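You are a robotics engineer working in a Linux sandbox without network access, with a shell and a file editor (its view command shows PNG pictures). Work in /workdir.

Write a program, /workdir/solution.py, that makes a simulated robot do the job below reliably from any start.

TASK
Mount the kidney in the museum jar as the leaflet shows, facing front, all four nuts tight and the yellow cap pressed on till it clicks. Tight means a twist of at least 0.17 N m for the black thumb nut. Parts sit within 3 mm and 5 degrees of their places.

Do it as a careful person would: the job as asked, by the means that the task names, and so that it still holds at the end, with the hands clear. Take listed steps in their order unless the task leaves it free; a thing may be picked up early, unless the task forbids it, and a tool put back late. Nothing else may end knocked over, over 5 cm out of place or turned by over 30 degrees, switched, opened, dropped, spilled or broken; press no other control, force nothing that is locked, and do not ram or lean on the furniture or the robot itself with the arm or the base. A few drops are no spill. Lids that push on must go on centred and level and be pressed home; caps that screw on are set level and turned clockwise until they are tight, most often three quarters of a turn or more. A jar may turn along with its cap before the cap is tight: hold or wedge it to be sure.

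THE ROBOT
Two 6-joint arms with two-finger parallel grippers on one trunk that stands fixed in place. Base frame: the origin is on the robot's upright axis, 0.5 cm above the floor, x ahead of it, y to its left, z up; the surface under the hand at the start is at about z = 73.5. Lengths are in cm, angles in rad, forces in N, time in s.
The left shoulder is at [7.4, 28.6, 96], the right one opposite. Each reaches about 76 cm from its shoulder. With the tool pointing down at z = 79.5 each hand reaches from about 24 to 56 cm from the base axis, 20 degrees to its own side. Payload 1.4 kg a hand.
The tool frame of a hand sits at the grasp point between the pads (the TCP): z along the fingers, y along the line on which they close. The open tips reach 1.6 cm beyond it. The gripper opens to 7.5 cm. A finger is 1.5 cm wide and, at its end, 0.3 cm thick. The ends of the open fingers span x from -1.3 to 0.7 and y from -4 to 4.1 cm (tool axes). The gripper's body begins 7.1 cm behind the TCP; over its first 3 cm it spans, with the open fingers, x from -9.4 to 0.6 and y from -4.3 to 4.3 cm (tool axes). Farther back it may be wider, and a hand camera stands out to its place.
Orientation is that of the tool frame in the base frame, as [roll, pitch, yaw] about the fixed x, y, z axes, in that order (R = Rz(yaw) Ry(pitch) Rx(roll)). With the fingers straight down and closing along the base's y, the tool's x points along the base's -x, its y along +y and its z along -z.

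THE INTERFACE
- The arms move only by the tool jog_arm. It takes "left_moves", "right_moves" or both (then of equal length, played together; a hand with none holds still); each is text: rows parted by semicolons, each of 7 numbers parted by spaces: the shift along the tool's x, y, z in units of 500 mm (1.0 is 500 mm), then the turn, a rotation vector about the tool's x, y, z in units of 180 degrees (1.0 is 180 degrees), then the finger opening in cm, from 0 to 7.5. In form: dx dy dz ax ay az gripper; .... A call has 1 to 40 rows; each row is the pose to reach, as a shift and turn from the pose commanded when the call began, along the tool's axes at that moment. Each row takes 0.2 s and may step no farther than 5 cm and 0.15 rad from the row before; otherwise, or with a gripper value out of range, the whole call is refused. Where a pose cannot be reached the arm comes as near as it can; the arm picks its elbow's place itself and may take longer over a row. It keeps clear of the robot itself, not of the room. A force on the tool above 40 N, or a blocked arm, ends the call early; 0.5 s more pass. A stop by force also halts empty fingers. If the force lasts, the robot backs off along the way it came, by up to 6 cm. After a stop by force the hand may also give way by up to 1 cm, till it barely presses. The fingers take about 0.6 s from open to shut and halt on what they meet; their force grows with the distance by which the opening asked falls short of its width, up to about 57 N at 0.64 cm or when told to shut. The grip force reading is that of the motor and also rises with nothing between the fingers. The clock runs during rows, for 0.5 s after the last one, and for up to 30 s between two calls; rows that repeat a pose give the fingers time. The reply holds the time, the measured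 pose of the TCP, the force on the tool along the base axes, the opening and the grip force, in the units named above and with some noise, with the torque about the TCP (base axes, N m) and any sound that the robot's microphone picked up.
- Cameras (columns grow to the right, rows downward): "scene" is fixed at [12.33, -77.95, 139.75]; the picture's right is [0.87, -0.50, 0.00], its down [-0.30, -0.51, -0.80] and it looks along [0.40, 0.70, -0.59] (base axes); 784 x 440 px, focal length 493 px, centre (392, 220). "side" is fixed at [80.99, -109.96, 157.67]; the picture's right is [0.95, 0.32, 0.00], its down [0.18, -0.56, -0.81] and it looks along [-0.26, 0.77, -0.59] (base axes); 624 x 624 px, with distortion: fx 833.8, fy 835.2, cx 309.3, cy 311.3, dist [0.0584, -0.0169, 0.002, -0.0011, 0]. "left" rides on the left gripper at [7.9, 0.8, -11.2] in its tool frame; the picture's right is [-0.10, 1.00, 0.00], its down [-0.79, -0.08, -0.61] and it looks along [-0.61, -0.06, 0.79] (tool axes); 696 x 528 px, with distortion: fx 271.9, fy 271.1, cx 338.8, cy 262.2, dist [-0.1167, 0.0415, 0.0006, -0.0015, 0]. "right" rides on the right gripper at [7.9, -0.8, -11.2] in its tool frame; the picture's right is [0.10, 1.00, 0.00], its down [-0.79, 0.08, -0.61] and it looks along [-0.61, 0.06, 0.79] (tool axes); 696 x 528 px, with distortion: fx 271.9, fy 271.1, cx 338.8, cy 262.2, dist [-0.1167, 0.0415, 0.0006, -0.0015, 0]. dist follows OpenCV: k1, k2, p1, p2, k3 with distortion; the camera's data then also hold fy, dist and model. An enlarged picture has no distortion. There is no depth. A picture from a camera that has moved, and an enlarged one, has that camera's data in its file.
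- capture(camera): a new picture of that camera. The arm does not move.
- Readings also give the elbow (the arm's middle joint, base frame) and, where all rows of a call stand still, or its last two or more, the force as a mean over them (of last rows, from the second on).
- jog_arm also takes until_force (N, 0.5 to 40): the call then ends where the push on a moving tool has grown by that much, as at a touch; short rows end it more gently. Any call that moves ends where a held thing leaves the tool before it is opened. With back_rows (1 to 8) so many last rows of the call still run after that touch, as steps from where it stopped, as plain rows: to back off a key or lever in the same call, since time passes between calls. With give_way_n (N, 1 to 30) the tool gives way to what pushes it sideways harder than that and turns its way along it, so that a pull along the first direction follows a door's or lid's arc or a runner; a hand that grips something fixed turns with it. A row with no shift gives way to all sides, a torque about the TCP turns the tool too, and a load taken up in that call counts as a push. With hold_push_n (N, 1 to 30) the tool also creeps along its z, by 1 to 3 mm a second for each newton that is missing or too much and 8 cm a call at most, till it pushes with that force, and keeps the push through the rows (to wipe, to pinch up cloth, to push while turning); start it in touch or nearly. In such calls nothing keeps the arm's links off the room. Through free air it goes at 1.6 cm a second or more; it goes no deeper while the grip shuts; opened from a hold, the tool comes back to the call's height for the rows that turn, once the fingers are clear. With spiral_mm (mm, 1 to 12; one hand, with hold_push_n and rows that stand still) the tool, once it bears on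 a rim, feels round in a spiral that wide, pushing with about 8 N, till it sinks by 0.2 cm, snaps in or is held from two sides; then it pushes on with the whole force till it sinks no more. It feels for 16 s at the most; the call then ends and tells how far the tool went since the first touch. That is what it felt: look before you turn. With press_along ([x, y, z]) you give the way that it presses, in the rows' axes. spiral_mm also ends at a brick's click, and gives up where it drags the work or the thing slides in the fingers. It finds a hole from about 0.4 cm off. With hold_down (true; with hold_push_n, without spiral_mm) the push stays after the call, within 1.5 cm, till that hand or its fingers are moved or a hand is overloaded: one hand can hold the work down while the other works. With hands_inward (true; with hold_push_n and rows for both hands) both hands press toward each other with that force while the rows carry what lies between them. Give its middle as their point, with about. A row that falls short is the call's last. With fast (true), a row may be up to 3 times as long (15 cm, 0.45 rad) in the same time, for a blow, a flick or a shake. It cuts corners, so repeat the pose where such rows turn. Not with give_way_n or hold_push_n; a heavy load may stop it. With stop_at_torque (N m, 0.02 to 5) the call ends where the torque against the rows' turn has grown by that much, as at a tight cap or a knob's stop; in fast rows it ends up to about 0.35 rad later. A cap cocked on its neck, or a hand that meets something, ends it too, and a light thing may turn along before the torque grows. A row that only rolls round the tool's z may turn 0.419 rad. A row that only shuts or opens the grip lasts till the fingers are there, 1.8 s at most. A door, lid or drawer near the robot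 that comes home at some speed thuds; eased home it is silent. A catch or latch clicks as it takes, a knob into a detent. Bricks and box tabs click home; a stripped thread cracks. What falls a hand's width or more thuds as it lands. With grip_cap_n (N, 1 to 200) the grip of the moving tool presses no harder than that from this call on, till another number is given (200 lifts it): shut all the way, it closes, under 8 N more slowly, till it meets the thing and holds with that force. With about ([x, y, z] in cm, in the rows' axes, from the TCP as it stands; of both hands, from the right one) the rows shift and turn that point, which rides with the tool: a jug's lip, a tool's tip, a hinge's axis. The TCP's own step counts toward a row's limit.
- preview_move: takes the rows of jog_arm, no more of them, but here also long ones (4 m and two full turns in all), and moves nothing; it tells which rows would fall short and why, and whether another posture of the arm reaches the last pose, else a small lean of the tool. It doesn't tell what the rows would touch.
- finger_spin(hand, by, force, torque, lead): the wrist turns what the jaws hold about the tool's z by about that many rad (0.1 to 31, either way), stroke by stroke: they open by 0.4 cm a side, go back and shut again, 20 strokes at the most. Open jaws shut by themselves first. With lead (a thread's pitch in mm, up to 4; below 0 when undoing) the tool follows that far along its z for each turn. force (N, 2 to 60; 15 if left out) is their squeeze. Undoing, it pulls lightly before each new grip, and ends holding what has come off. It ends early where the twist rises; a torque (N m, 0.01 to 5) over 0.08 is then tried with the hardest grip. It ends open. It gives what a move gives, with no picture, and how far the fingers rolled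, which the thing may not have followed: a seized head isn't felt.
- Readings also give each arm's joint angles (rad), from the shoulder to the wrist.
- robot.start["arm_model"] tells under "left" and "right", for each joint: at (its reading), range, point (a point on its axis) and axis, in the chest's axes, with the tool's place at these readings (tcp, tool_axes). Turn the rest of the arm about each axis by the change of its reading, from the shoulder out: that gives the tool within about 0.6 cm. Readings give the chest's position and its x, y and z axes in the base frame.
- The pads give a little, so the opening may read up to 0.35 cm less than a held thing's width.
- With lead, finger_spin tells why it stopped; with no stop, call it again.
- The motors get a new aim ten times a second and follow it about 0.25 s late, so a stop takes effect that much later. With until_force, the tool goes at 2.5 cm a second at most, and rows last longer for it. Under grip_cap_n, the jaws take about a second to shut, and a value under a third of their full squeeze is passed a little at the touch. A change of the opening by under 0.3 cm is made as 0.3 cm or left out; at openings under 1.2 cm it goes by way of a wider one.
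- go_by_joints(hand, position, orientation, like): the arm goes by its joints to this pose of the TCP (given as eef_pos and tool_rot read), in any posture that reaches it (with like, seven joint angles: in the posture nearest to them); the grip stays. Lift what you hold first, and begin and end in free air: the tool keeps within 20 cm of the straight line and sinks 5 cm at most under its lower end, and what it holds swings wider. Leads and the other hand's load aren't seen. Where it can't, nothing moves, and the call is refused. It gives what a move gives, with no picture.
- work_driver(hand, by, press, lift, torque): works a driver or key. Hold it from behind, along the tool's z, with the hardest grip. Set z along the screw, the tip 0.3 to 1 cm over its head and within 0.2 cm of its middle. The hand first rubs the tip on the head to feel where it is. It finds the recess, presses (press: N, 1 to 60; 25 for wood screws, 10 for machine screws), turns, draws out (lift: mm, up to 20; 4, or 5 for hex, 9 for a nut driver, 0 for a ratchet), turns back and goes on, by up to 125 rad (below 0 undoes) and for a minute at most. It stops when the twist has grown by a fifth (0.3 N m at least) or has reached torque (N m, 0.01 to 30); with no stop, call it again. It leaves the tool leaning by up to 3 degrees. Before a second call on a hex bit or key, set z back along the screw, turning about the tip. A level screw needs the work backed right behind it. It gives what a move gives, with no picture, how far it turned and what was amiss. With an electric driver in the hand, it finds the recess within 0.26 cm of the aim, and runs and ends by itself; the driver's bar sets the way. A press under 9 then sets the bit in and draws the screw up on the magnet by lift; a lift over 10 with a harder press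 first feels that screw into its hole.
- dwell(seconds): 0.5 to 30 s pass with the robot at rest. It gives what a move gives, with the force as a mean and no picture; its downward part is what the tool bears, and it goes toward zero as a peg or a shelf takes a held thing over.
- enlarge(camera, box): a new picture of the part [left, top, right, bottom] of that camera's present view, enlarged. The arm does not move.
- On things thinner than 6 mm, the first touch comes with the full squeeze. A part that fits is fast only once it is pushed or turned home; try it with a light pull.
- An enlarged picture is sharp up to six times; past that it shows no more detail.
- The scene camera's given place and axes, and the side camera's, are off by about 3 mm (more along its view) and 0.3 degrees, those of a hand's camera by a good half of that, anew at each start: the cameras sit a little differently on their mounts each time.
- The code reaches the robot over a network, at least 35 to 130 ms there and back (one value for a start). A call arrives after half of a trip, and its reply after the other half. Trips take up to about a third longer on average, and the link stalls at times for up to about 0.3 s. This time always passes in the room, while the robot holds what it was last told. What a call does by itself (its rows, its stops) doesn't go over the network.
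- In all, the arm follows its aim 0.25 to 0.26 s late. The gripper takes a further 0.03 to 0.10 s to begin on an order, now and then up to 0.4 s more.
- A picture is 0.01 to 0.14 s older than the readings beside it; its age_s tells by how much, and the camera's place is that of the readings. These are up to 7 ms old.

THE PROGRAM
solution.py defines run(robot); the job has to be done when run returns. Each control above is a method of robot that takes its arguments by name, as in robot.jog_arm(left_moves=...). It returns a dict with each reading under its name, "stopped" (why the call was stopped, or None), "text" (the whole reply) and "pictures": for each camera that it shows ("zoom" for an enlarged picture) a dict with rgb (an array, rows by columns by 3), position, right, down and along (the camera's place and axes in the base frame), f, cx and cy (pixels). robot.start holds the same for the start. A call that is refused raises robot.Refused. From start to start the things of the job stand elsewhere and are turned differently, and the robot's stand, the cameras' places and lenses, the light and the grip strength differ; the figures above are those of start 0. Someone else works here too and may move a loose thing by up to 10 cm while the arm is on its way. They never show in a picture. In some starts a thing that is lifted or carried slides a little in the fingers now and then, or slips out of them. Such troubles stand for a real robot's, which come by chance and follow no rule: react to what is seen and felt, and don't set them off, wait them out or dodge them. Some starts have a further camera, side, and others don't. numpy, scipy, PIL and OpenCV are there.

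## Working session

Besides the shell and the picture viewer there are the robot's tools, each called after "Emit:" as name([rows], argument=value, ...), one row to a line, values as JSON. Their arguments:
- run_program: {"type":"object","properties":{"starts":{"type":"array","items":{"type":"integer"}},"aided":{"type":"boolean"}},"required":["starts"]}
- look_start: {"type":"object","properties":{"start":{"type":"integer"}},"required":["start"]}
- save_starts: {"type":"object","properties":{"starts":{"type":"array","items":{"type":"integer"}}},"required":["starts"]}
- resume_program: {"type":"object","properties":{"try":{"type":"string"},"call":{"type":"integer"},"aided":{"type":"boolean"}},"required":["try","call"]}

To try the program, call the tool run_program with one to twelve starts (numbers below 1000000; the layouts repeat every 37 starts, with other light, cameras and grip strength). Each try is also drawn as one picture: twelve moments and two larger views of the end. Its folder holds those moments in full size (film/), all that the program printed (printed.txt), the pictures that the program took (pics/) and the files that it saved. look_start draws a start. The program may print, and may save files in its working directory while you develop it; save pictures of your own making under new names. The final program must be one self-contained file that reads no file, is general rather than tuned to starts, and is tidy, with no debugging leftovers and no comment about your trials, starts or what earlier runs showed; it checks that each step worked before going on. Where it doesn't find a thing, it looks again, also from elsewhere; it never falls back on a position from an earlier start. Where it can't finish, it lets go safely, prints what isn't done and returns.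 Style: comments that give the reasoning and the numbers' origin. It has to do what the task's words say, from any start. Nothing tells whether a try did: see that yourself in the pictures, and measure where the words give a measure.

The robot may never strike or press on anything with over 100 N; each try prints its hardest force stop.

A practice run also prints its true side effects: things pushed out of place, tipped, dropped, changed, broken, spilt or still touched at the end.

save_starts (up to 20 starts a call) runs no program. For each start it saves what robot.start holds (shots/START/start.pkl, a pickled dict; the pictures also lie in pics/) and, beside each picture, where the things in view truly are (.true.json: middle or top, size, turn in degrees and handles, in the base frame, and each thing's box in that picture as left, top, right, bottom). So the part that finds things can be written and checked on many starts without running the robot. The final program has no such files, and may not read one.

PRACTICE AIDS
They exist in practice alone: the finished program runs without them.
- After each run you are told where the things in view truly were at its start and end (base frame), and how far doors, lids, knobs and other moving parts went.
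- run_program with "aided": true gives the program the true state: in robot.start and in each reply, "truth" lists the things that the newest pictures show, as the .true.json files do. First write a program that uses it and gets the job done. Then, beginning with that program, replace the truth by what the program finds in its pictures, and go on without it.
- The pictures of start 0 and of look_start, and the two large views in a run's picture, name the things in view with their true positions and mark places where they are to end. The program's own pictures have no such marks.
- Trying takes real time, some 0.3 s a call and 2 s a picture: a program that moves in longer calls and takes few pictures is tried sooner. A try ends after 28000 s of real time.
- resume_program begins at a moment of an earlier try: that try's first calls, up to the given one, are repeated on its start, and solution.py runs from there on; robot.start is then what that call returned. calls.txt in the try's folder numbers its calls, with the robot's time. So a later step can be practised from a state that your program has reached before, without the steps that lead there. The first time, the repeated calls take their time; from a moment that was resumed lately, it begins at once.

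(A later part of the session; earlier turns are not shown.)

```bash
cd /workdir && cat p/4_arms.py p/5_bench.py
```

```text
# ---------------------------------------------------------------------------
# Cameras and arms.
# ---------------------------------------------------------------------------

class Camera(Frame):
    def __init__(self, robot, belief, name, parent, parent_as_read, spread):
        self.robot, self.name, self.lens = robot, name, robot.start["pictures"][name]
        T = shift(*self.lens["position"])
        T[:3, :3] = Rotation.from_matrix(np.array([self.lens[k] for k in ("right", "down", "along")]).T).as_matrix()
        super().__init__(belief, inv(parent_as_read) @ T, parent, spread)
        self.size = np.array(self.lens["rgb"].shape[1::-1])

    def pixels(self, seen):
        """Where points given in the camera's axes fall in its plain, distorted picture."""
        flat = (seen[..., :2] / np.maximum(seen[..., 2:], 0.1)).clip(-3, 3)
        k1, k2 = self.lens.get("dist", (0, 0))[:2]
        r2 = (flat ** 2).sum(-1, keepdims=True)
        return flat * (1 + k1 * r2 + k2 * r2 ** 2) * self.lens["f"] + [self.lens["cx"], self.lens["cy"]]

    def sees(self, points):
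        pixels = self.pixels(apply(inv(self.pose), points))
        return (pixels > 3).all(1) & (pixels < self.size - 3).all(1) & ~self.belief.hidden(self.pose[:3, 3], points)

    def look(self, points=None, margin=1.0):
        """A picture, enlarged as far as it still holds these points with a margin in cm."""
        box = np.r_[0, 0, self.size]
        if points is not None:
            seen = apply(inv(self.pose), points)
            pixels = self.pixels(np.vstack([seen + [m, m, 0] for m in both(margin)])).clip(0, self.size)
            low, high = pixels.min(0), pixels.max(0)
            size = self.size * np.clip(((high - low) / self.size).max(), 1 / 6, 1)
            corner = np.clip((low + high - size) / 2, 0, self.size - size)
            box = np.r_[corner, corner + size]
        reply = self.robot.enlarge(camera=self.name, box=box.round().astype(int).tolist())
        return View(reply["pictures"]["zoom"], self)


class Arm:
    """One arm. Motion is planned in joint readings and sent as rows of tool poses."""

    FRICTION = np.array([2.8, 5.7, 2.2, 3.8, 3.7, 3.3]) * 1e-3      # how far a joint stops short, measured (rad)
    STIFFNESS = np.array([80, 80, 80, 10, 10, 10]) * 100.0          # measured, N cm per rad
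    MOST_TRIM = np.array([0, 0.05, 0.05, 0.08, 0.08, 0.05])         # what about 5 N at the fingers take (rad)

    def __init__(self, robot, belief, side, on_reply):
        self.robot, self.side, self.on_reply = robot, side, on_reply
        self.outward = 1 if side == "left" else -1
        self.shoulder = Frame(belief, SHOULDERS[side], None, [0.6, 0.6, 0.6, 0.015, 0.02, 0.015])
        self.tool = Tool(belief, self.shoulder)
        self.take(robot.start)
        self.camera = Camera(robot, belief, side, self.tool, SHOULDERS[side] @ forward(self.q),
                             [0.17, 0.17, 0.25, 0.004, 0.004, 0.004])
        self.opening = 7.5
        self.told = self.q              # the posture last commanded
        self.trim = np.zeros(6)         # what has to be added to a command to make up for a load
        self.held = None

    def take(self, reply):
        """Take in new readings. The TCP reads finer than the joints do, so it refines them."""
        r, mirror = reply[self.side + "_joint angles"], -self.outward
        q = np.array([mirror * r[0], r[1], r[3] - np.pi / 2, r[4], mirror * (np.pi / 2 - r[5]), mirror * r[6]])
        J = jacobian(q)[:3]
        miss = reply[self.side + "_eef_pos"] - (SHOULDERS[self.side] @ forward(q))[:3, 3]
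        self.tool.read(q + J.T @ np.linalg.solve(J @ J.T + np.eye(3) * (0.008 / 0.0006) ** 2, miss))
        self.shoulder.shape = arm_shape(self.q)
        self.force, self.torque = (np.array(reply[self.side + key]) for key in ("_force", "_ft_torque"))
        self.width = max(float(reply[self.side + "_width"]), 0)
        self.tool.shape = hand_shape(round(self.width, 1))

    def find_fingers(self):
        """Learn how the camera sits on the hand from where it shows the fingertips."""
        hand, self.tool.shape, self.tool.placed = self.tool.shape, finger_outline(self.width), False
        view = self.camera.look(apply(self.pose, self.tool.shape.edges[:, :3]))
        self.tool.belief.observe([view], [self.tool])
        self.tool.shape, self.tool.placed = hand, True

    @property
    def q(self):
        return self.tool.readings

    @property
    def pose(self):
        return self.tool.pose

    def pose_at(self, q):
        return self.shoulder.pose @ forward(q + self.tool.error(q))

    def solve(self, T):
        """The readings at which the true tool is at T, and the ease of that posture:
        the cm of reach or the tenths of a rad to a joint's limit, whichever is less."""
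        true, reach = inverse(inv(self.shoulder.pose) @ T)
        q = true - self.tool.error(true)
        q = true - self.tool.error(q)
        reach = np.minimum(reach, inverse(forward(q))[1])
        limits = np.minimum(np.minimum(q, true) - LOWEST, HIGHEST - np.maximum(q, true)).min(-1)
        return q, np.minimum(10 * limits, reach)

    def balls(self, q, opening=None, load=True):
        """The arm at these postures as balls: their middles and their radii."""
        frames = [self.shoulder.pose @ F for F in links(q + self.tool.error(q))]
        hand = hand_balls(round(self.width if opening is None else opening, 1))
        if self.held and load:
            hand = np.vstack([hand, np.pad(apply(self.held.value, self.held.shape.points), ((0, 0), (0, 1)))])
        parts = [(frames[6], hand), (frames[3], WRIST_BALLS), (frames[2], FOREARM_BALLS)]
        return np.concatenate([apply(F, b[:, :3]) for F, b in parts], -2), np.concatenate([b[:, 3] for _, b in parts])

    def play(self, postures, openings=None, **options):
        """Send postures as rows, in as many calls as it takes. Returns the last reply."""
        postures = np.array(postures)
        openings = np.full(len(postures), self.opening) if openings is None else openings
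        done = 0
        while done < len(postures):
            steps = np.array([gap(forward(self.told), T) for T in forward(postures[done:done + 40])])
            # A rotation vector wraps round at half a turn.
            steps = steps[np.maximum.accumulate(norm(steps[:, 3:])) < 2.8]
            rows = np.c_[steps[:, :3] / 50, steps[:, 3:] / np.pi, openings[done:done + len(steps)]]
            options[self.side + "_moves"] = "; ".join(" ".join(f"{v:.6f}" for v in row) for row in rows)
            reply = self.robot.jog_arm(**options)
            done += len(steps)
            self.told, self.opening = postures[done - 1], openings[done - 1]
            self.on_reply(reply)
            if reply["stopped"]:
                self.told = self.q + self.trim
                raise Trouble(f"the {self.side} arm was stopped: {reply['stopped']}")
        return reply

    def follow(self, corners, pace=4.0):
        """Go through postures, at most `pace` cm a row, starting and ending gently."""
        corners = np.vstack([self.told, np.atleast_2d(corners) + self.trim])
        fine = np.vstack([np.linspace(a, b, 12) for a, b in zip(corners, corners[1:])])
        T = forward(fine)
        turned = Rotation.from_matrix(np.swapaxes(T[:-1, :3, :3], 1, 2) @ T[1:, :3, :3]).magnitude()
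        cost = np.max([norm(np.diff(T[:, :3, 3], axis=0)), 33 * turned, 25 * np.abs(np.diff(fine, axis=0)).max(1)], 0)
        along = np.r_[0, np.cumsum(cost)]
        n = int(along[-1] / pace + 2.5)
        strides = np.minimum(np.minimum(np.arange(n), np.arange(n)[::-1]) * 0.4 + 0.4, 1)
        at = np.cumsum(strides) / strides.sum() * along[-1]
        self.play(np.array([np.interp(at, along, joint) for joint in fine.T]).T, fast=pace > 4.8)

    def line(self, T, start=None):
        """Poses about 1 cm apart on the straight way to T."""
        start = self.pose if start is None else start
        step = gap(start, T)
        n = int(max(norm(step[:3]), 20 * norm(step[3:]))) + 1
        return np.array([nudge(start, step * (i + 1) / n) for i in range(n)])

    def glide(self, T, pace=1.5):
        """Straight to T."""
        q, ease = self.solve(self.line(T))
        if ease.min() < 0.02:
            raise Trouble(f"the {self.side} arm can't reach there")
        onward = np.tanh((q - np.vstack([self.q, q[:-1]])) / 0.001)
        self.follow(q + self.FRICTION * onward, pace)

    def kick(self, T, force=(0, 0, 0)):
        """A fine step to T, with the pads bearing on what they touch with a force (N). Friction holds
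        each joint back, so it is told to go a little too far, then eased. Returns what they fell short by."""
        q, ease = self.solve(T)
        if ease < 0.02:
            raise Trouble(f"the {self.side} arm can't reach there")
        way = np.tanh(((q - self.q) / 0.0011) ** 3)
        self.play([q + self.trim + self.wind_up(q, force) + extra * self.FRICTION * way for extra in (1.6, 0.5)])
        return q - self.q

    def wind_up(self, q, force):
        """The joints act as springs: how far each has to be told beyond its place for a force at the pads."""
        return jacobian(q, PAD)[:3].T @ force / self.STIFFNESS

    def settle(self, T, points=(PAD,), within=0.06, tries=8):
        """In free air, bring points of the tool close to where they are at T. Their height matters less."""
        step = gap(self.pose, T)
        if norm(step[:3]) > 0.7 or norm(step[3:]) > 0.04:
            self.glide(T)
        for _ in range(tries):
            miss = (apply(T, points) - apply(self.pose, points)) * [1, 1, 0.5]
            if norm(miss).max() < within and norm(gap(self.pose, T)[3:]) < within / 5:
                break
            # What a joint falls short by, beyond its friction, tells how far the load pulls it.
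            lag = self.kick(T)
            lag = 0.9 * lag - 0.75 * lag.clip(-self.FRICTION - 0.001, self.FRICTION + 0.001)
            self.trim = (self.trim + lag).clip(-self.MOST_TRIM, self.MOST_TRIM)

    def fingers(self, opening, force=None):
        """Set the opening; with a force, shut on something no harder than that."""
        self.play([self.told] * 2, [opening] * 2, **({"grip_cap_n": force} if force else {}))


# ---------------------------------------------------------------------------
# The bench: both arms, the things, and the ways between them.
# ---------------------------------------------------------------------------

def box_distance(points, boxes):
    """From each point to the nearest of some boxes; below zero inside one."""
    beyond = np.abs(points[..., None, :] - boxes.mean(2)) - (boxes[:, :, 1] - boxes[:, :, 0]) / 2
    return (norm(beyond.clip(0, None)) + beyond.max(-1).clip(None, 0)).min(-1)


def found(fits):
    """Whether the fits of a thing in several views, best first, show that it is where it is believed to be."""
    return len(fits) > 0 and (fits[0] > 0.7 or np.mean(fits[:2]) > 0.55)


class Bench:
    AMPLE = 6.0        # clearances aren't worked out beyond this

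    def __init__(self, robot):
        self.robot = robot
        self.belief = belief = Belief()
        self.table = Frame(belief, shift(z=73.8), None, [0, 0, 0.9, 0, 0, 0])
        self.scene = Camera(robot, belief, "scene", None, np.eye(4), [0.3, 0.3, 0.5, 0.005, 0.005, 0.005])
        self.arms = self.left, self.right = [Arm(robot, belief, side, self.on_reply) for side in ("left", "right")]
        self.jar = Thing(belief, "jar", jar_shape())
        self.holder = Thing(belief, "holder", holder_shape())
        self.plate = Thing(belief, "blue plate", plate_shape())
        self.mount = Thing(belief, "kidney mount", mount_shape())
        self.gasket = Thing(belief, "gasket", gasket_shape())
        self.rest = Thing(belief, "gasket rest", rest_shape())
        self.lid = Thing(belief, "lid", lid_shape())
        self.cap = Thing(belief, "cap", cap_shape())
        self.nuts = [Thing(belief, "nut", nut_shape()) for _ in STUDS]
        self.things = [f for f in belief.frames if isinstance(f, Thing)]
        # The two sheets stand loosely in the holder's slots.
        self.plate.put(self.holder, shift(0, 3.6, 0.78), [0.2, 0.07, 0, 0.02, 0, 0.008])
        self.mount.put(self.holder, shift(0, -2.37, 0.78) @ turn("x", 0.025), [0.2, 0.07, 0, 0.025, 0, 0.008])
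        self.heard = ""

    def on_reply(self, reply):
        for arm in self.arms:
            arm.take(reply)
        self.heard += reply["text"]

    def other(self, arm):
        return self.right if arm is self.left else self.left

    def family(self, thing):
        """A thing and what rides on it."""
        return [t for t in self.things if t.known and thing in t.chain()]

    # -- Room to move -------------------------------------------------------

    def room(self, arm, q, opening=None, ignoring=(), load=True):
        """For each posture, the clearance from the table, the things and the other arm."""
        middles, radii = arm.balls(q, opening, load)
        clear = np.full(middles.shape[:-1], self.AMPLE) + radii
        # Ignoring the table excuses only the fingers and their load, which are points.
        clear = np.minimum(clear, middles[..., 2] - self.table.pose[2, 3] + 9 * (radii == 0) * (self.table in ignoring))
        for thing in self.things:
            if thing.known and thing not in ignoring and thing is not arm.held:
                local, boxes = apply(inv(thing.pose), middles), np.array(thing.shape.boxes)
                bounds = np.array([np.c_[boxes.min((0, 2)), boxes.max((0, 2))]])
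                near = box_distance(local, bounds) < clear
                clear[near] = np.minimum(clear[near], box_distance(local[near], boxes))
        clear = (clear - radii).min(-1)
        other = self.other(arm)
        return clear if other in ignoring else np.minimum(clear, self.apart(arm, q, other.q))

    def apart(self, arm, q, others):
        """The clearance between the arms, less the 3 cm that the robot wants between its own parts."""
        sets = []
        for a, postures in (arm, q), (self.other(arm), np.atleast_2d(others)):
            middles, radii = a.balls(postures, 7.5, load=False)
            keep = (radii > 0) | (np.arange(len(radii)) % 11 == 0)
            sets.append((middles[..., keep, :], radii[keep]))
        (mine, radii), (theirs, their_radii) = sets
        distance = cdist(mine.reshape(-1, 3), theirs.reshape(-1, 3)) - np.tile(their_radii, len(theirs))
        return (distance.min(1).reshape(mine.shape[:-1]) - radii).min(-1) - 3

    def route(self, arm, goal):
        """The shortest way to a posture that keeps 2 cm clear, by raised or drawn-in postures if need be."""
        def detours(q):
            T = arm.pose_at(q)
            back = unit((arm.shoulder.pose - T)[:2, 3])
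            postures, ease = arm.solve(np.array([shift(*back * b, up) @ T for b in (0, 7, 16) for up in (0, 5, 11, 18, 26)]))
            return [q] + [p for p in postures[1:][ease[1:] > 0.3] if self.room(arm, p) > 2] + [self.parking(arm)]

        def length(a, b):
            return np.abs(a - b) @ [40, 40, 30, 15, 12, 5]

        starts, ends, tried = detours(arm.q), detours(goal), {}

        def free(a, b):
            key = a.tobytes() + b.tobytes()
            if key not in tried:
                along = np.linspace(0, 1, int(length(a, b) / 2.5) + 3)
                clear = self.room(arm, a + along[:, None] * (b - a))
                # Near an end that is itself close to something, it is enough not to come closer.
                needed = np.minimum(clear[0] + 0.1 * along * length(a, b), clear[-1] + 0.1 * (1 - along) * length(a, b))
                tried[key] = (clear > np.minimum(needed - 0.3, 2)).all()
            return tried[key]

        ways = [[arm.q, a, b, goal] for a in starts for b in ends]
        for way in sorted(ways, key=lambda w: sum(map(length, w, w[1:]))):
            if free(way[0], way[1]) and free(way[2], way[3]) and free(way[1], way[2]):
                return way[1:]
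        return None

    def travel(self, arm, T, later=()):
        """Through free air to T. The other arm makes way for that and for the poses that come later."""
        postures, ease = arm.solve(np.array([T, *later]))
        if ease[0] < 0.02:
            raise Trouble(f"the {arm.side} arm can't reach there")
        other = self.other(arm)
        way = self.apart(arm, postures, other.q).min() > 2 and self.route(arm, postures[0])
        if not way:
            self.park(other)
            way = self.route(arm, postures[0])
        if not way:
            raise Trouble(f"there is no clear way for the {arm.side} arm")
        arm.follow(way, 2.5 if arm.held else 4.0)

    def parking(self, arm):
        T = shift(31, 42 * arm.outward, 105) @ leaning(25 * DEG * arm.outward, 35 * DEG)
        return inverse(inv(SHOULDERS[arm.side]) @ T)[0]

    def park(self, arm):
        """Out of the way. Rows are relative, so this also ties the command to a known pose again."""
        q = self.parking(arm)
        if np.abs(q - arm.told).max() > 1e-6:
            way = self.route(arm, q)
            if not way:
                raise Trouble(f"there is no clear way for the {arm.side} arm")
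            arm.follow(way)
            T = SHOULDERS[arm.side] @ forward(q)
            self.on_reply(self.robot.go_by_joints(hand=arm.side, position=T[:3, 3].tolist(),
                                                  orientation=Rotation.from_matrix(T[:3, :3]).as_euler("xyz").tolist()))
            arm.told, arm.trim = q, np.zeros(6)

    # -- Looking ------------------------------------------------------------

    def watch(self, arm, points, across=None, later=(), slope=35 * DEG):
        """Bring an arm's camera to see these points from near by, down at about that slope, and if it
        can be, square to the direction `across`. It keeps clear of the other arm's later poses."""
        middle, size = points.mean(0), norm(np.ptp(points, axis=0))
        nearest = max(21, 1.4 * size)
        heading, dip, distance, skew = grid(np.arange(-130, 131, 10) * DEG, np.arange(12, 76, 9) * DEG,
                                            nearest + np.array([0, 4, 9, 15, 23]), np.array([-28, 0, 28]) * DEG).T
        sight = np.c_[np.cos(heading) * np.cos(dip), np.sin(heading) * np.cos(dip), -np.sin(dip)]
        eyes = middle - sight * distance[:, None]
        # The part of the picture that the hand leaves free lies round 10 degrees over the tool's z.
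        T = shift(*eyes.T) @ turn("z", heading + skew) @ turn("y", 100 * DEG + dip) @ shift(*-arm.camera.value[:3, 3])
        q, ease = arm.solve(T)
        merit = -distance / 20 - 1.5 * abs(dip - slope) - 0.5 * abs(skew) - 0.2 * np.abs(q - arm.q).max(1)
        if across is not None:
            merit -= 2.5 * (unit(sight[:, :2]) @ unit(across[:2])) ** 2
        other = self.other(arm)
        taken = np.vstack([other.q, *(other.solve(T)[0] for T in later)])
        best, seen = None, 0
        arm.tool.placed = arm.shoulder.placed = False
        for i in sorted(np.flatnonzero(ease > 0.8), key=lambda i: -merit[i]):
            if seen > 60 or best and best[0] > merit[i]:
                break
            if self.apart(arm, q[i], taken) > 2.5 and self.room(arm, q[i]) > 3:
                seen += 1
                worth = merit[i] - 3 * self.belief.hidden(eyes[i], points + 0.3 * unit(eyes[i] - points)).mean()
                best = max(best, (worth, i)) if best else (worth, i)
        arm.tool.placed = arm.shoulder.placed = True
        way = best and self.route(arm, q[best[1]])
        if way:
            arm.follow(way)
        return bool(way)

    def look(self, cameras, things, points=None):
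        """Picture some things with each camera that sees them, and fit them. Returns the fits."""
        self.on_reply(self.robot.dwell(seconds=0.5))
        if points is None:
            points = np.vstack([apply(t.pose, t.shape.points) for t in things])
        self.views = [c.look(points, 0.6 + 2 * max(self.belief.doubt(t, c) for t in things))
                      for c in cameras if c.sees(points + unit(c.pose[:3, 3] - points)).mean() > 0.3]
        return self.belief.observe(self.views, things)

    def lay(self, thing, place, yaw):
        """Suppose that a thing stands on the table about there, as it does at the start."""
        height = REST_HEIGHT if thing is self.gasket else 0
        thing.put(self.table, shift(*place[:2], height) @ turn("z", yaw), on_table(5, 0 if thing.round else 0.12))

    def find(self, thing, views):
        """Follow up the likely places in wide views with enlarged ones, till the thing's outline fits."""
        places = guesses(views, thing.name, self.table, self.jar.pose[:2, 3] if self.jar.known else (55, 8))
        tried = []
        for camera, place, yaw in places:
            taken = [t for t in self.things if t.known
                     and box_distance(apply(inv(t.pose), [place]), np.array(t.shape.boxes)) < 0.8 * thing.shape.boxes[0][1, 1]]
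            if taken or any(norm(place - p) < 2 and abs(yaw - y) < 0.3 for p, y in tried) or len(tried) == 5:
                continue
            tried.append((place, yaw))
            saved = self.belief.save()
            self.lay(thing, place, yaw)
            self.belief.sight(thing, camera, place, 0.8)
            for view in views:
                same = [p for c, p, _ in places if c is view.camera is not camera
                        and norm((p - thing.pose[:3, 3])[:2]) < 3 * self.belief.doubt(thing, c)]
                if same:
                    self.belief.sight(thing, view.camera, same[0], 0.8)
            if found(self.look([view.camera for view in views], self.family(thing))[thing]):
                if thing is self.gasket and not self.rest.known:
                    self.rest.put(self.table, shift(z=-REST_HEIGHT) @ thing.value, np.zeros(6))
                return True
            self.belief.restore(saved)
        return False

    def survey(self, things):
        """Find things anew, from above with all cameras; if need be again from other places."""
        for thing in things:
            thing.placed = False
        for x, y, z, inward, lean in (31, 25, 110, 10, 27), (44, 24, 101, -5, 35), (40, 38, 103, 30, 35):
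            for arm in self.arms:
                if not arm.held:
                    self.travel(arm, shift(x, y * arm.outward, z) @ leaning(-inward * DEG * arm.outward, lean * DEG))
            self.on_reply(self.robot.dwell(seconds=0.5))
            area = grid((30, 50, 80), (-52, 0, 48), [self.table.pose[2, 3]])
            views = [c.look(area) for c in [arm.camera for arm in self.arms if not arm.held] + [self.scene]]
            for thing in things:
                if not thing.known:
                    self.find(thing, views)
            if all(thing.known for thing in things):
                return
        raise Trouble("I can't find the " + " or the ".join(t.name for t in things if not t.known))
```

```bash
cd /workdir && cat p/6_hands.py p/7_push.py
```

```text
# ---------------------------------------------------------------------------
# Handling: taking a thing, bringing it over its seat, and lowering it.
# ---------------------------------------------------------------------------

@dataclass
class Fitting:
    """How a part goes onto the jar. Heights count from its seat."""
    things: list           # any of these will do
    grips: np.ndarray      # tool poses on the part
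    width: float           # of the part between the fingers
    force: float
    seats: np.ndarray      # the part's poses on the jar, all equally good
    keys: np.ndarray       # points of the part that have to meet their places
    entry: float           # the height at which it can first catch on something
    free: float            # the height at which it is let go
    rest: float = 0.0      # the height at which it then lies


ANY_TURN = turn("z", np.arange(0, 360, 12) * DEG)


def round_grips(height, leans=range(20, 61, 4)):
    """Grips on an upright round thing from every side."""
    heading, lean = grid(np.arange(-180, 180, 6) * DEG, np.array(leans) * DEG).T
    return shift(z=height) @ leaning(heading, lean)


def merit_of(poses, ease):
    """Ease is worth having up to 3; beyond that, the more upright the tool the better."""
    return np.where(ease > 0.1, ease.clip(None, 3) - np.arccos(-poses[..., 2, 2]), -np.inf)


class Handler(Bench):
    SPARE = 1.8        # how much wider than a thing the fingers open
    RISE = 3.5         # the height from which they come down on it; the holder's slots are 2.6 deep

    def comfort(self, arm, poses, opening=None, ignoring=(), spare=0.0):
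        """For each pose its ease, cut down where the arm has little clearance beyond `spare`."""
        q, ease = arm.solve(poses)
        reached = ease > 0
        if reached.any():
            room = self.room(arm, q[reached], opening, (*ignoring, self.table, self.other(arm)), load=False)
            ease[reached] = np.minimum(ease[reached], 4 * (room - spare))
        return ease

    def eyes(self, arm):
        return [arm.camera, self.other(arm).camera, self.scene]

    def ease_at_jar(self, arm, fitting, jar):
        """For each grip, its ease in fitting the part to a jar at that pose, or at each of several poses."""
        heights = np.array([fitting.free, fitting.entry + 1.5])
        poses = shift(z=heights)[:, None, None] @ fitting.seats[:, None] @ fitting.grips
        return arm.solve(jar[..., None, None, None, :, :] @ poses)[1].min(-3).max(-2)

    def ease_of_taking(self, arm, thing, fitting):
        poses = thing.pose @ fitting.grips
        return np.minimum(self.comfort(arm, poses, fitting.width + self.SPARE, [thing], 0.1),
                          arm.solve(shift(z=self.RISE) @ poses)[1])

    def choose(self, fitting):
        """The arm, thing and grip that serve best both to take the part and to fit it."""
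        options = []
        for arm in self.arms:
            at_jar = self.ease_at_jar(arm, fitting, self.jar.pose)
            for thing in fitting.things:
                merit = merit_of(fitting.grips, np.minimum(at_jar, self.ease_of_taking(arm, thing, fitting)))
                options.append((merit.max(), arm, thing, fitting.grips[merit.argmax()]))
        merit, *choice = max(options, key=lambda option: option[0])
        log('choose', [(o[1].side[0], round(o[0], 1)) for o in options], short(choice[2]))
        if merit == -np.inf:
            raise Trouble(f"neither hand can bring the {choice[1].name} to the jar")
        return choice

    def fetch(self, fitting):
        """Come down on a part from above, looking on the way, shut the fingers on it and lift it."""
        arm, thing, grip = self.choose(fitting)
        arm.fingers(fitting.width + self.SPARE)
        self.travel(arm, shift(z=self.RISE) @ thing.pose @ grip, [thing.pose @ grip])
        around = self.family(thing if thing.parent is self.table else thing.parent)
        for height in self.RISE, 0.4:
            arm.settle(shift(z=height) @ thing.pose @ grip, within=0.12)
            if not found(self.look([arm.camera], around)[thing]):
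                raise Trouble(f"the {thing.name} is not where it was")
        arm.settle(thing.pose @ grip)
        T = inv(arm.pose) @ thing.pose
        arm.fingers(0, fitting.force)
        if not max(fitting.width - 0.42, 0.08) < arm.width < fitting.width + 0.15:
            raise Trouble(f"the fingers shut to {arm.width:.2f} cm on the {thing.name}")
        log('shut', arm.width)
        thing.put(arm.tool, T, self.slide(thing))
        arm.held = thing
        arm.glide(shift(z=self.RISE) @ arm.pose, 1.0)
        return arm

    def slide(self, thing):
        """How far a thing may shift and turn in the fingers unnoticed."""
        return np.array([0.2, 0.2, 0.2, 0.04, 0.04, 0 if thing.round else 0.04])

    def offset(self, thing, seat):
        """How far a thing is shifted and turned from its seat on the jar."""
        return gap(self.jar.pose @ seat, thing.pose)

    def over(self, arm, seat, height):
        """The tool pose that holds the thing at a height over its seat."""
        return self.jar.pose @ shift(z=height) @ seat @ inv(arm.held.value)

    def inspect(self, arm, thing, seat, fitting):
        """Look at a part and at the top of the jar round its seat."""
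        around = np.vstack([apply(self.jar.pose @ seat @ shift(*d), fitting.keys)
                            for d in grid(both(1.5), both(1.5), fitting.entry + np.array([-2.5, 0.5]))])
        fits = self.look(self.eyes(arm), list({thing: 0, **dict.fromkeys(self.family(self.jar))}),
                         np.vstack([around, apply(thing.pose, thing.shape.points)]))
        log('inspect', self.offset(thing, seat) * [1, 1, 1, 57, 57, 57], 'doubt %.3f' % self.belief.doubt(thing, self.jar, fitting.keys))
        for t in self.jar, thing:
            if not found(fits[t]):
                raise Trouble(f"I don't see the {t.name} where it should be")

    def align(self, arm, seat, fitting, height, within):
        """By sight, bring the key points of the held part to a height straight over their places."""
        thing, keys = arm.held, fitting.keys
        for _ in range(4):
            arm.settle(self.over(arm, seat, height), apply(thing.value, keys), within)
            thing.loosen(self.slide(thing) / 4)
            self.inspect(arm, thing, seat, fitting)
            miss = apply(inv(self.jar.pose @ seat) @ thing.pose, keys) - keys
            if norm(miss[:, :2]).max() < 2 * within and abs(miss[:, 2] - height).max() < 0.25:
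                return

    def lower(self, arm, seat, fitting):
        """Lower the held part by steps, and tell whether it came all the way. The arm is soft, so a part
        that catches merely stays behind; it is then rubbed lightly toward its place till it sinks."""
        thing, height, rubs = arm.held, fitting.entry, 0
        while height > fitting.free - 0.2:
            height = max(height - (0.35 if height > fitting.entry - 1.3 else 1.2), fitting.free - 0.2)
            arm.kick(self.over(arm, seat, height))
            log('lower %.2f' % height, self.offset(thing, seat) * [1, 1, 1, 57, 57, 57])
            while self.offset(thing, seat)[2] > max(height, fitting.free) + 0.25:
                if rubs == 5:
                    return False
                rubs += 1
                x, y, z = self.offset(thing, seat)[:3]
                arm.kick(self.over(arm, seat @ shift(-0.6 * x, -0.6 * y), z), [0, 0, -0.7])
                log('  rub', self.offset(thing, seat) * [1, 1, 1, 57, 57, 57])
        return True

    def place(self, arm, fitting):
        """Put the held part on its seat and let go. The arm trembles by about a millimetre as it
        moves, which is as much as the parts allow: one that catches is lifted and tried again."""
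        thing = arm.held
        ease = np.min([self.comfort(arm, self.over(arm, fitting.seats, fitting.entry + 1.5)),
                       self.comfort(arm, self.over(arm, fitting.seats, fitting.free), spare=-0.6)], 0)
        seat = fitting.seats[ease.argmax()]
        later = [self.over(arm, seat, height) for height in (fitting.entry, fitting.free)]
        self.travel(arm, self.over(arm, seat, fitting.entry + 1.5), later)
        mouth = apply(self.jar.pose @ shift(z=fitting.entry) @ seat, fitting.keys)
        self.watch(self.other(arm), np.vstack([mouth + d for d in grid(both(0.8), both(0.8), [0.3])]),
                   mouth.mean(0) - arm.camera.pose[:3, 3], later, (15 if thing.round else 30) * DEG)
        self.align(arm, seat, fitting, fitting.entry + 1.0, 0.15)
        for _ in range(8):
            self.align(arm, seat, fitting, fitting.entry + 0.3, 0.08)
            arm.settle(self.over(arm, seat, fitting.entry + 0.3), apply(thing.value, fitting.keys), 0.07)
            if self.lower(arm, seat, fitting):
                break
            arm.glide(self.over(arm, seat, fitting.entry + 0.4))
        else:
            raise Trouble(f"the {thing.name} won't go down")
        arm.fingers(arm.width + 1.0)
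        thing.put(self.jar, shift(z=fitting.rest) @ seat, [0.05, 0.05, 0.3, 0.02, 0.02, 0 if thing.round else 0.01])
        arm.held = None
        self.withdraw(arm)
        self.inspect(arm, thing, seat, fitting)
        return seat

    def withdraw(self, arm):
        """Lift a hand out from among the things: straight up if it can, else drawing back as well."""
        back = unit((arm.shoulder.pose - arm.pose)[:2, 3])
        poses = np.array([shift(*back * b, up) @ arm.pose for up in (self.RISE, 2) for b in (0, 0.7, -0.7, 2, -2)])
        ease = arm.solve(poses)[1]
        arm.follow(arm.solve(poses[ease.clip(None, 0.1).argmax()])[0].clip(LOWEST, HIGHEST), 1.5)


# ---------------------------------------------------------------------------
# Sliding things over the table with a fingertip. The wrists bend too little to
# take the sheets from any side, so the holder, and at times the jar, is turned
# toward the arm first, and afterwards put back.
# ---------------------------------------------------------------------------

def distance_apart(A, B, radius):
    """How far two poses on the table differ, a turn counting as its arc at that radius."""
    return np.hypot(norm((A - B)[..., :2, 3]), radius * wrap(yaw_of(A) - yaw_of(B)))


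def slid(contact, length, radius):
    """How a thing moves under a push of some length along the x of a contact frame. With friction spread
    at that radius it turns about a centre on the far side of its middle from the push's line."""
    way = contact[:3, 0]
    lever = np.cross(contact[:3, 3], way)[2] + 1e-6
    centre = shift(*np.cross([0, 0, 1], way) * radius ** 2 / lever)
    return centre @ turn("z", length * lever / (radius ** 2 + lever ** 2)) @ inv(centre)


class Pusher(Handler):
    STAND_OFF = 0.7

    def contacts(self, thing):
        """Where a thing can be pushed, as frames with x along the push, each with the tool poses that
        touch it there with the fingertip and with nothing else."""
        hand = hand_balls(0.0)
        heading, lean = grid(np.arange(-105, 106, 15) * DEG, np.arange(15, 56, 8) * DEG).T
        tools = leaning(heading, lean)
        ahead = apply(tools, hand[norm(hand[:, :3] - PAD) < 1.2, :3])[..., 0].max(1)
        for x, y, z, way in thing.shape.push_places:
            for contact in shift(x, y, z) @ turn("z", way), shift(-x, y, z) @ turn("z", np.pi - way):
                poses = contact @ shift(-ahead - self.STAND_OFF) @ tools
                room = [box_distance(apply(shift(z=up) @ poses, hand[:, :3]), np.array(thing.shape.boxes)) - hand[:, 3]
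                        for up in (0, self.RISE)]
                yield contact, poses[np.min(room, (0, 2)) > self.STAND_OFF - 0.1]

    def space(self, thing, poses):
        """For each of some poses of a thing, its clearance from the other things."""
        points = apply(poses, thing.shape.points)
        return np.min([box_distance(apply(inv(t.pose), points), np.array(t.shape.boxes)).min(-1)
                       for t in self.things if t.known and thing not in t.chain()], 0)

    def plan_push(self, thing, goal):
        """The push that, with one more after it, brings a thing nearest to a goal."""
        T, radius, family = thing.pose, thing.shape.friction_radius, self.family(thing)
        pushes = []
        for contact, tools in self.contacts(thing):
            hands = [(arm, tools[self.comfort(arm, T @ tools, 0.0, [thing], self.STAND_OFF) > 0.4]) for arm in self.arms]
            hands = [(arm, poses) for arm, poses in hands if len(poses)]
            # The fingertip holds on a face when it pushes up to about 12 degrees askew.
            pushes += [(contact @ turn("z", skew * DEG), length, hands)
                       for skew in (0, -12, 12) for length in (1, 1.7, 2.5, 3.5, 5, 6.5) if hands]
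        if not pushes:
            return None
        moves = np.array([slid(contact, length, radius) for contact, length, _ in pushes])
        after_one = distance_apart(T @ moves, goal, radius)
        after_two = distance_apart(T @ moves[:, None] @ moves, goal, radius).min(1)
        cost = 0.25 * after_one + 0.75 * np.minimum(after_one, after_two + 0.4)
        for i in np.argsort(cost)[:(cost < distance_apart(T, goal, radius) - 0.1).sum()]:
            contact, length, hands = pushes[i]
            path = T @ slid(contact, np.linspace(0, length + 1, 4), radius)
            space = self.space(thing, path)
            if space.min() < min(space[0] - 0.01, 1.0):
                continue
            options = []
            for arm, tools in hands:
                ways = [*path, *shift(z=self.RISE) @ path[[0, -1]]]
                ease = np.min([self.comfort(arm, P @ tools, 0.0, family, 0.5) for P in ways], 0)
                merit = merit_of(tools, ease - 0.3)
                options.append((merit.max(), arm, tools[merit.argmax()]))
            merit, arm, tool = max(options, key=lambda option: option[0])
            if merit > -np.inf:
                return arm, tool, contact, length
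        return None

    def push(self, thing, arm, tool, contact, length):
        """One push. The force is raised or eased so that the fingertip keeps up with its plan."""
        family, radius = self.family(thing), thing.shape.friction_radius
        arm.fingers(0, 10)
        self.travel(arm, shift(z=self.RISE) @ thing.pose @ tool, [thing.pose @ slid(contact, length, radius) @ tool])
        if not found(self.look([arm.camera, self.scene], family)[thing]):
            raise Trouble(f"the {thing.name} is not where it was")
        arm.settle(shift(z=0.6) @ thing.pose @ tool, within=0.15)
        arm.settle(thing.pose @ tool, within=0.12)
        start, touching = thing.value, shift(*contact[:3, 0] * self.STAND_OFF) @ tool
        thing.loosen(on_table(0.3 + 0.1 * length, 0.03 + 0.025 * length))
        self.pushed = thing
        gone = force = 0.0
        for _ in range(40):
            aim = self.table.pose @ start @ slid(contact, gone, radius)
            way = (aim @ contact)[:3, 0]
            arm.kick(aim @ touching, force * way)
            behind = (apply(aim @ touching, [PAD]) - apply(arm.pose, [PAD]))[0] @ way
            log('push %.1f %.1f N' % (gone, force), (apply(inv(aim @ contact) @ arm.pose, [PAD]) - apply(inv(contact) @ touching, [PAD]))[0])
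            thing.value = start @ slid(contact, max(gone - behind, 0), radius)
            # The jar takes about 10 N to slide: what takes far more is up against something.
            if gone - behind > length - 0.3 or force > 18:
                break
            force = max(force + 2 * behind, 0)
            gone = min(gone - behind + 0.7, length + 0.3)
        arm.glide(shift(*-way * self.STAND_OFF) @ arm.pose, 1.0)
        self.withdraw(arm)
        expected = thing.value
        if not found(self.look(self.eyes(arm), family)[thing]):
            raise Trouble(f"I lost sight of the {thing.name}")
        log('pushed', short(contact), length, 'expected', short(inv(start) @ expected), 'got', short(inv(start) @ thing.value))
        self.pushed = None

    def shove(self, thing, goal, enough):
        """Push a thing toward a goal till it stands well enough, and tell whether it does."""
        for _ in range(10):
            plan = not enough() and self.plan_push(thing, goal)
            if not plan:
                break
            self.push(thing, *plan)
        return enough()

    def bring_in_reach(self, thing, ease_at, distance, angle):
        """If the work on a thing would be cramped, move it, as little as will do, within these limits."""
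        if ease_at(thing.pose) > 1:
            return
        x, y, yaw = grid(*[np.linspace(-distance, distance, 7)] * 2, np.arange(-angle, angle + 1, 5) * DEG).T
        poses = (shift(x, y) @ thing.pose @ turn("z", yaw))[np.hypot(x, y) <= distance]
        poses = poses[self.space(thing, poses) > min(self.space(thing, thing.pose) - 0.01, 1.5)]
        merit = ease_at(poses).clip(None, 2.2) - 0.15 * distance_apart(poses, thing.pose, 4)
        goal = poses[merit.argmax()]
        wanted = min(ease_at(goal) - 0.4, 1)
        log('goal', thing.name, short(thing.pose), short(goal), ease_at(thing.pose), ease_at(goal))
        self.shove(thing, goal, lambda: ease_at(thing.pose) > wanted)

    def near_home(self, thing, distance, angle):
        step = gap(self.homes[thing], thing.pose)
        return norm(step[:2]) < distance and abs(step[5]) < angle * DEG

    def put_back(self, thing, distance, angle):
        """Things may end 5 cm and 30 degrees from where they stood."""
        self.shove(thing, self.homes[thing], lambda: self.near_home(thing, distance, angle))
        if not self.near_home(thing, 4.4, 27):
            raise Trouble(f"I can't get the {thing.name} back to its place")
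```

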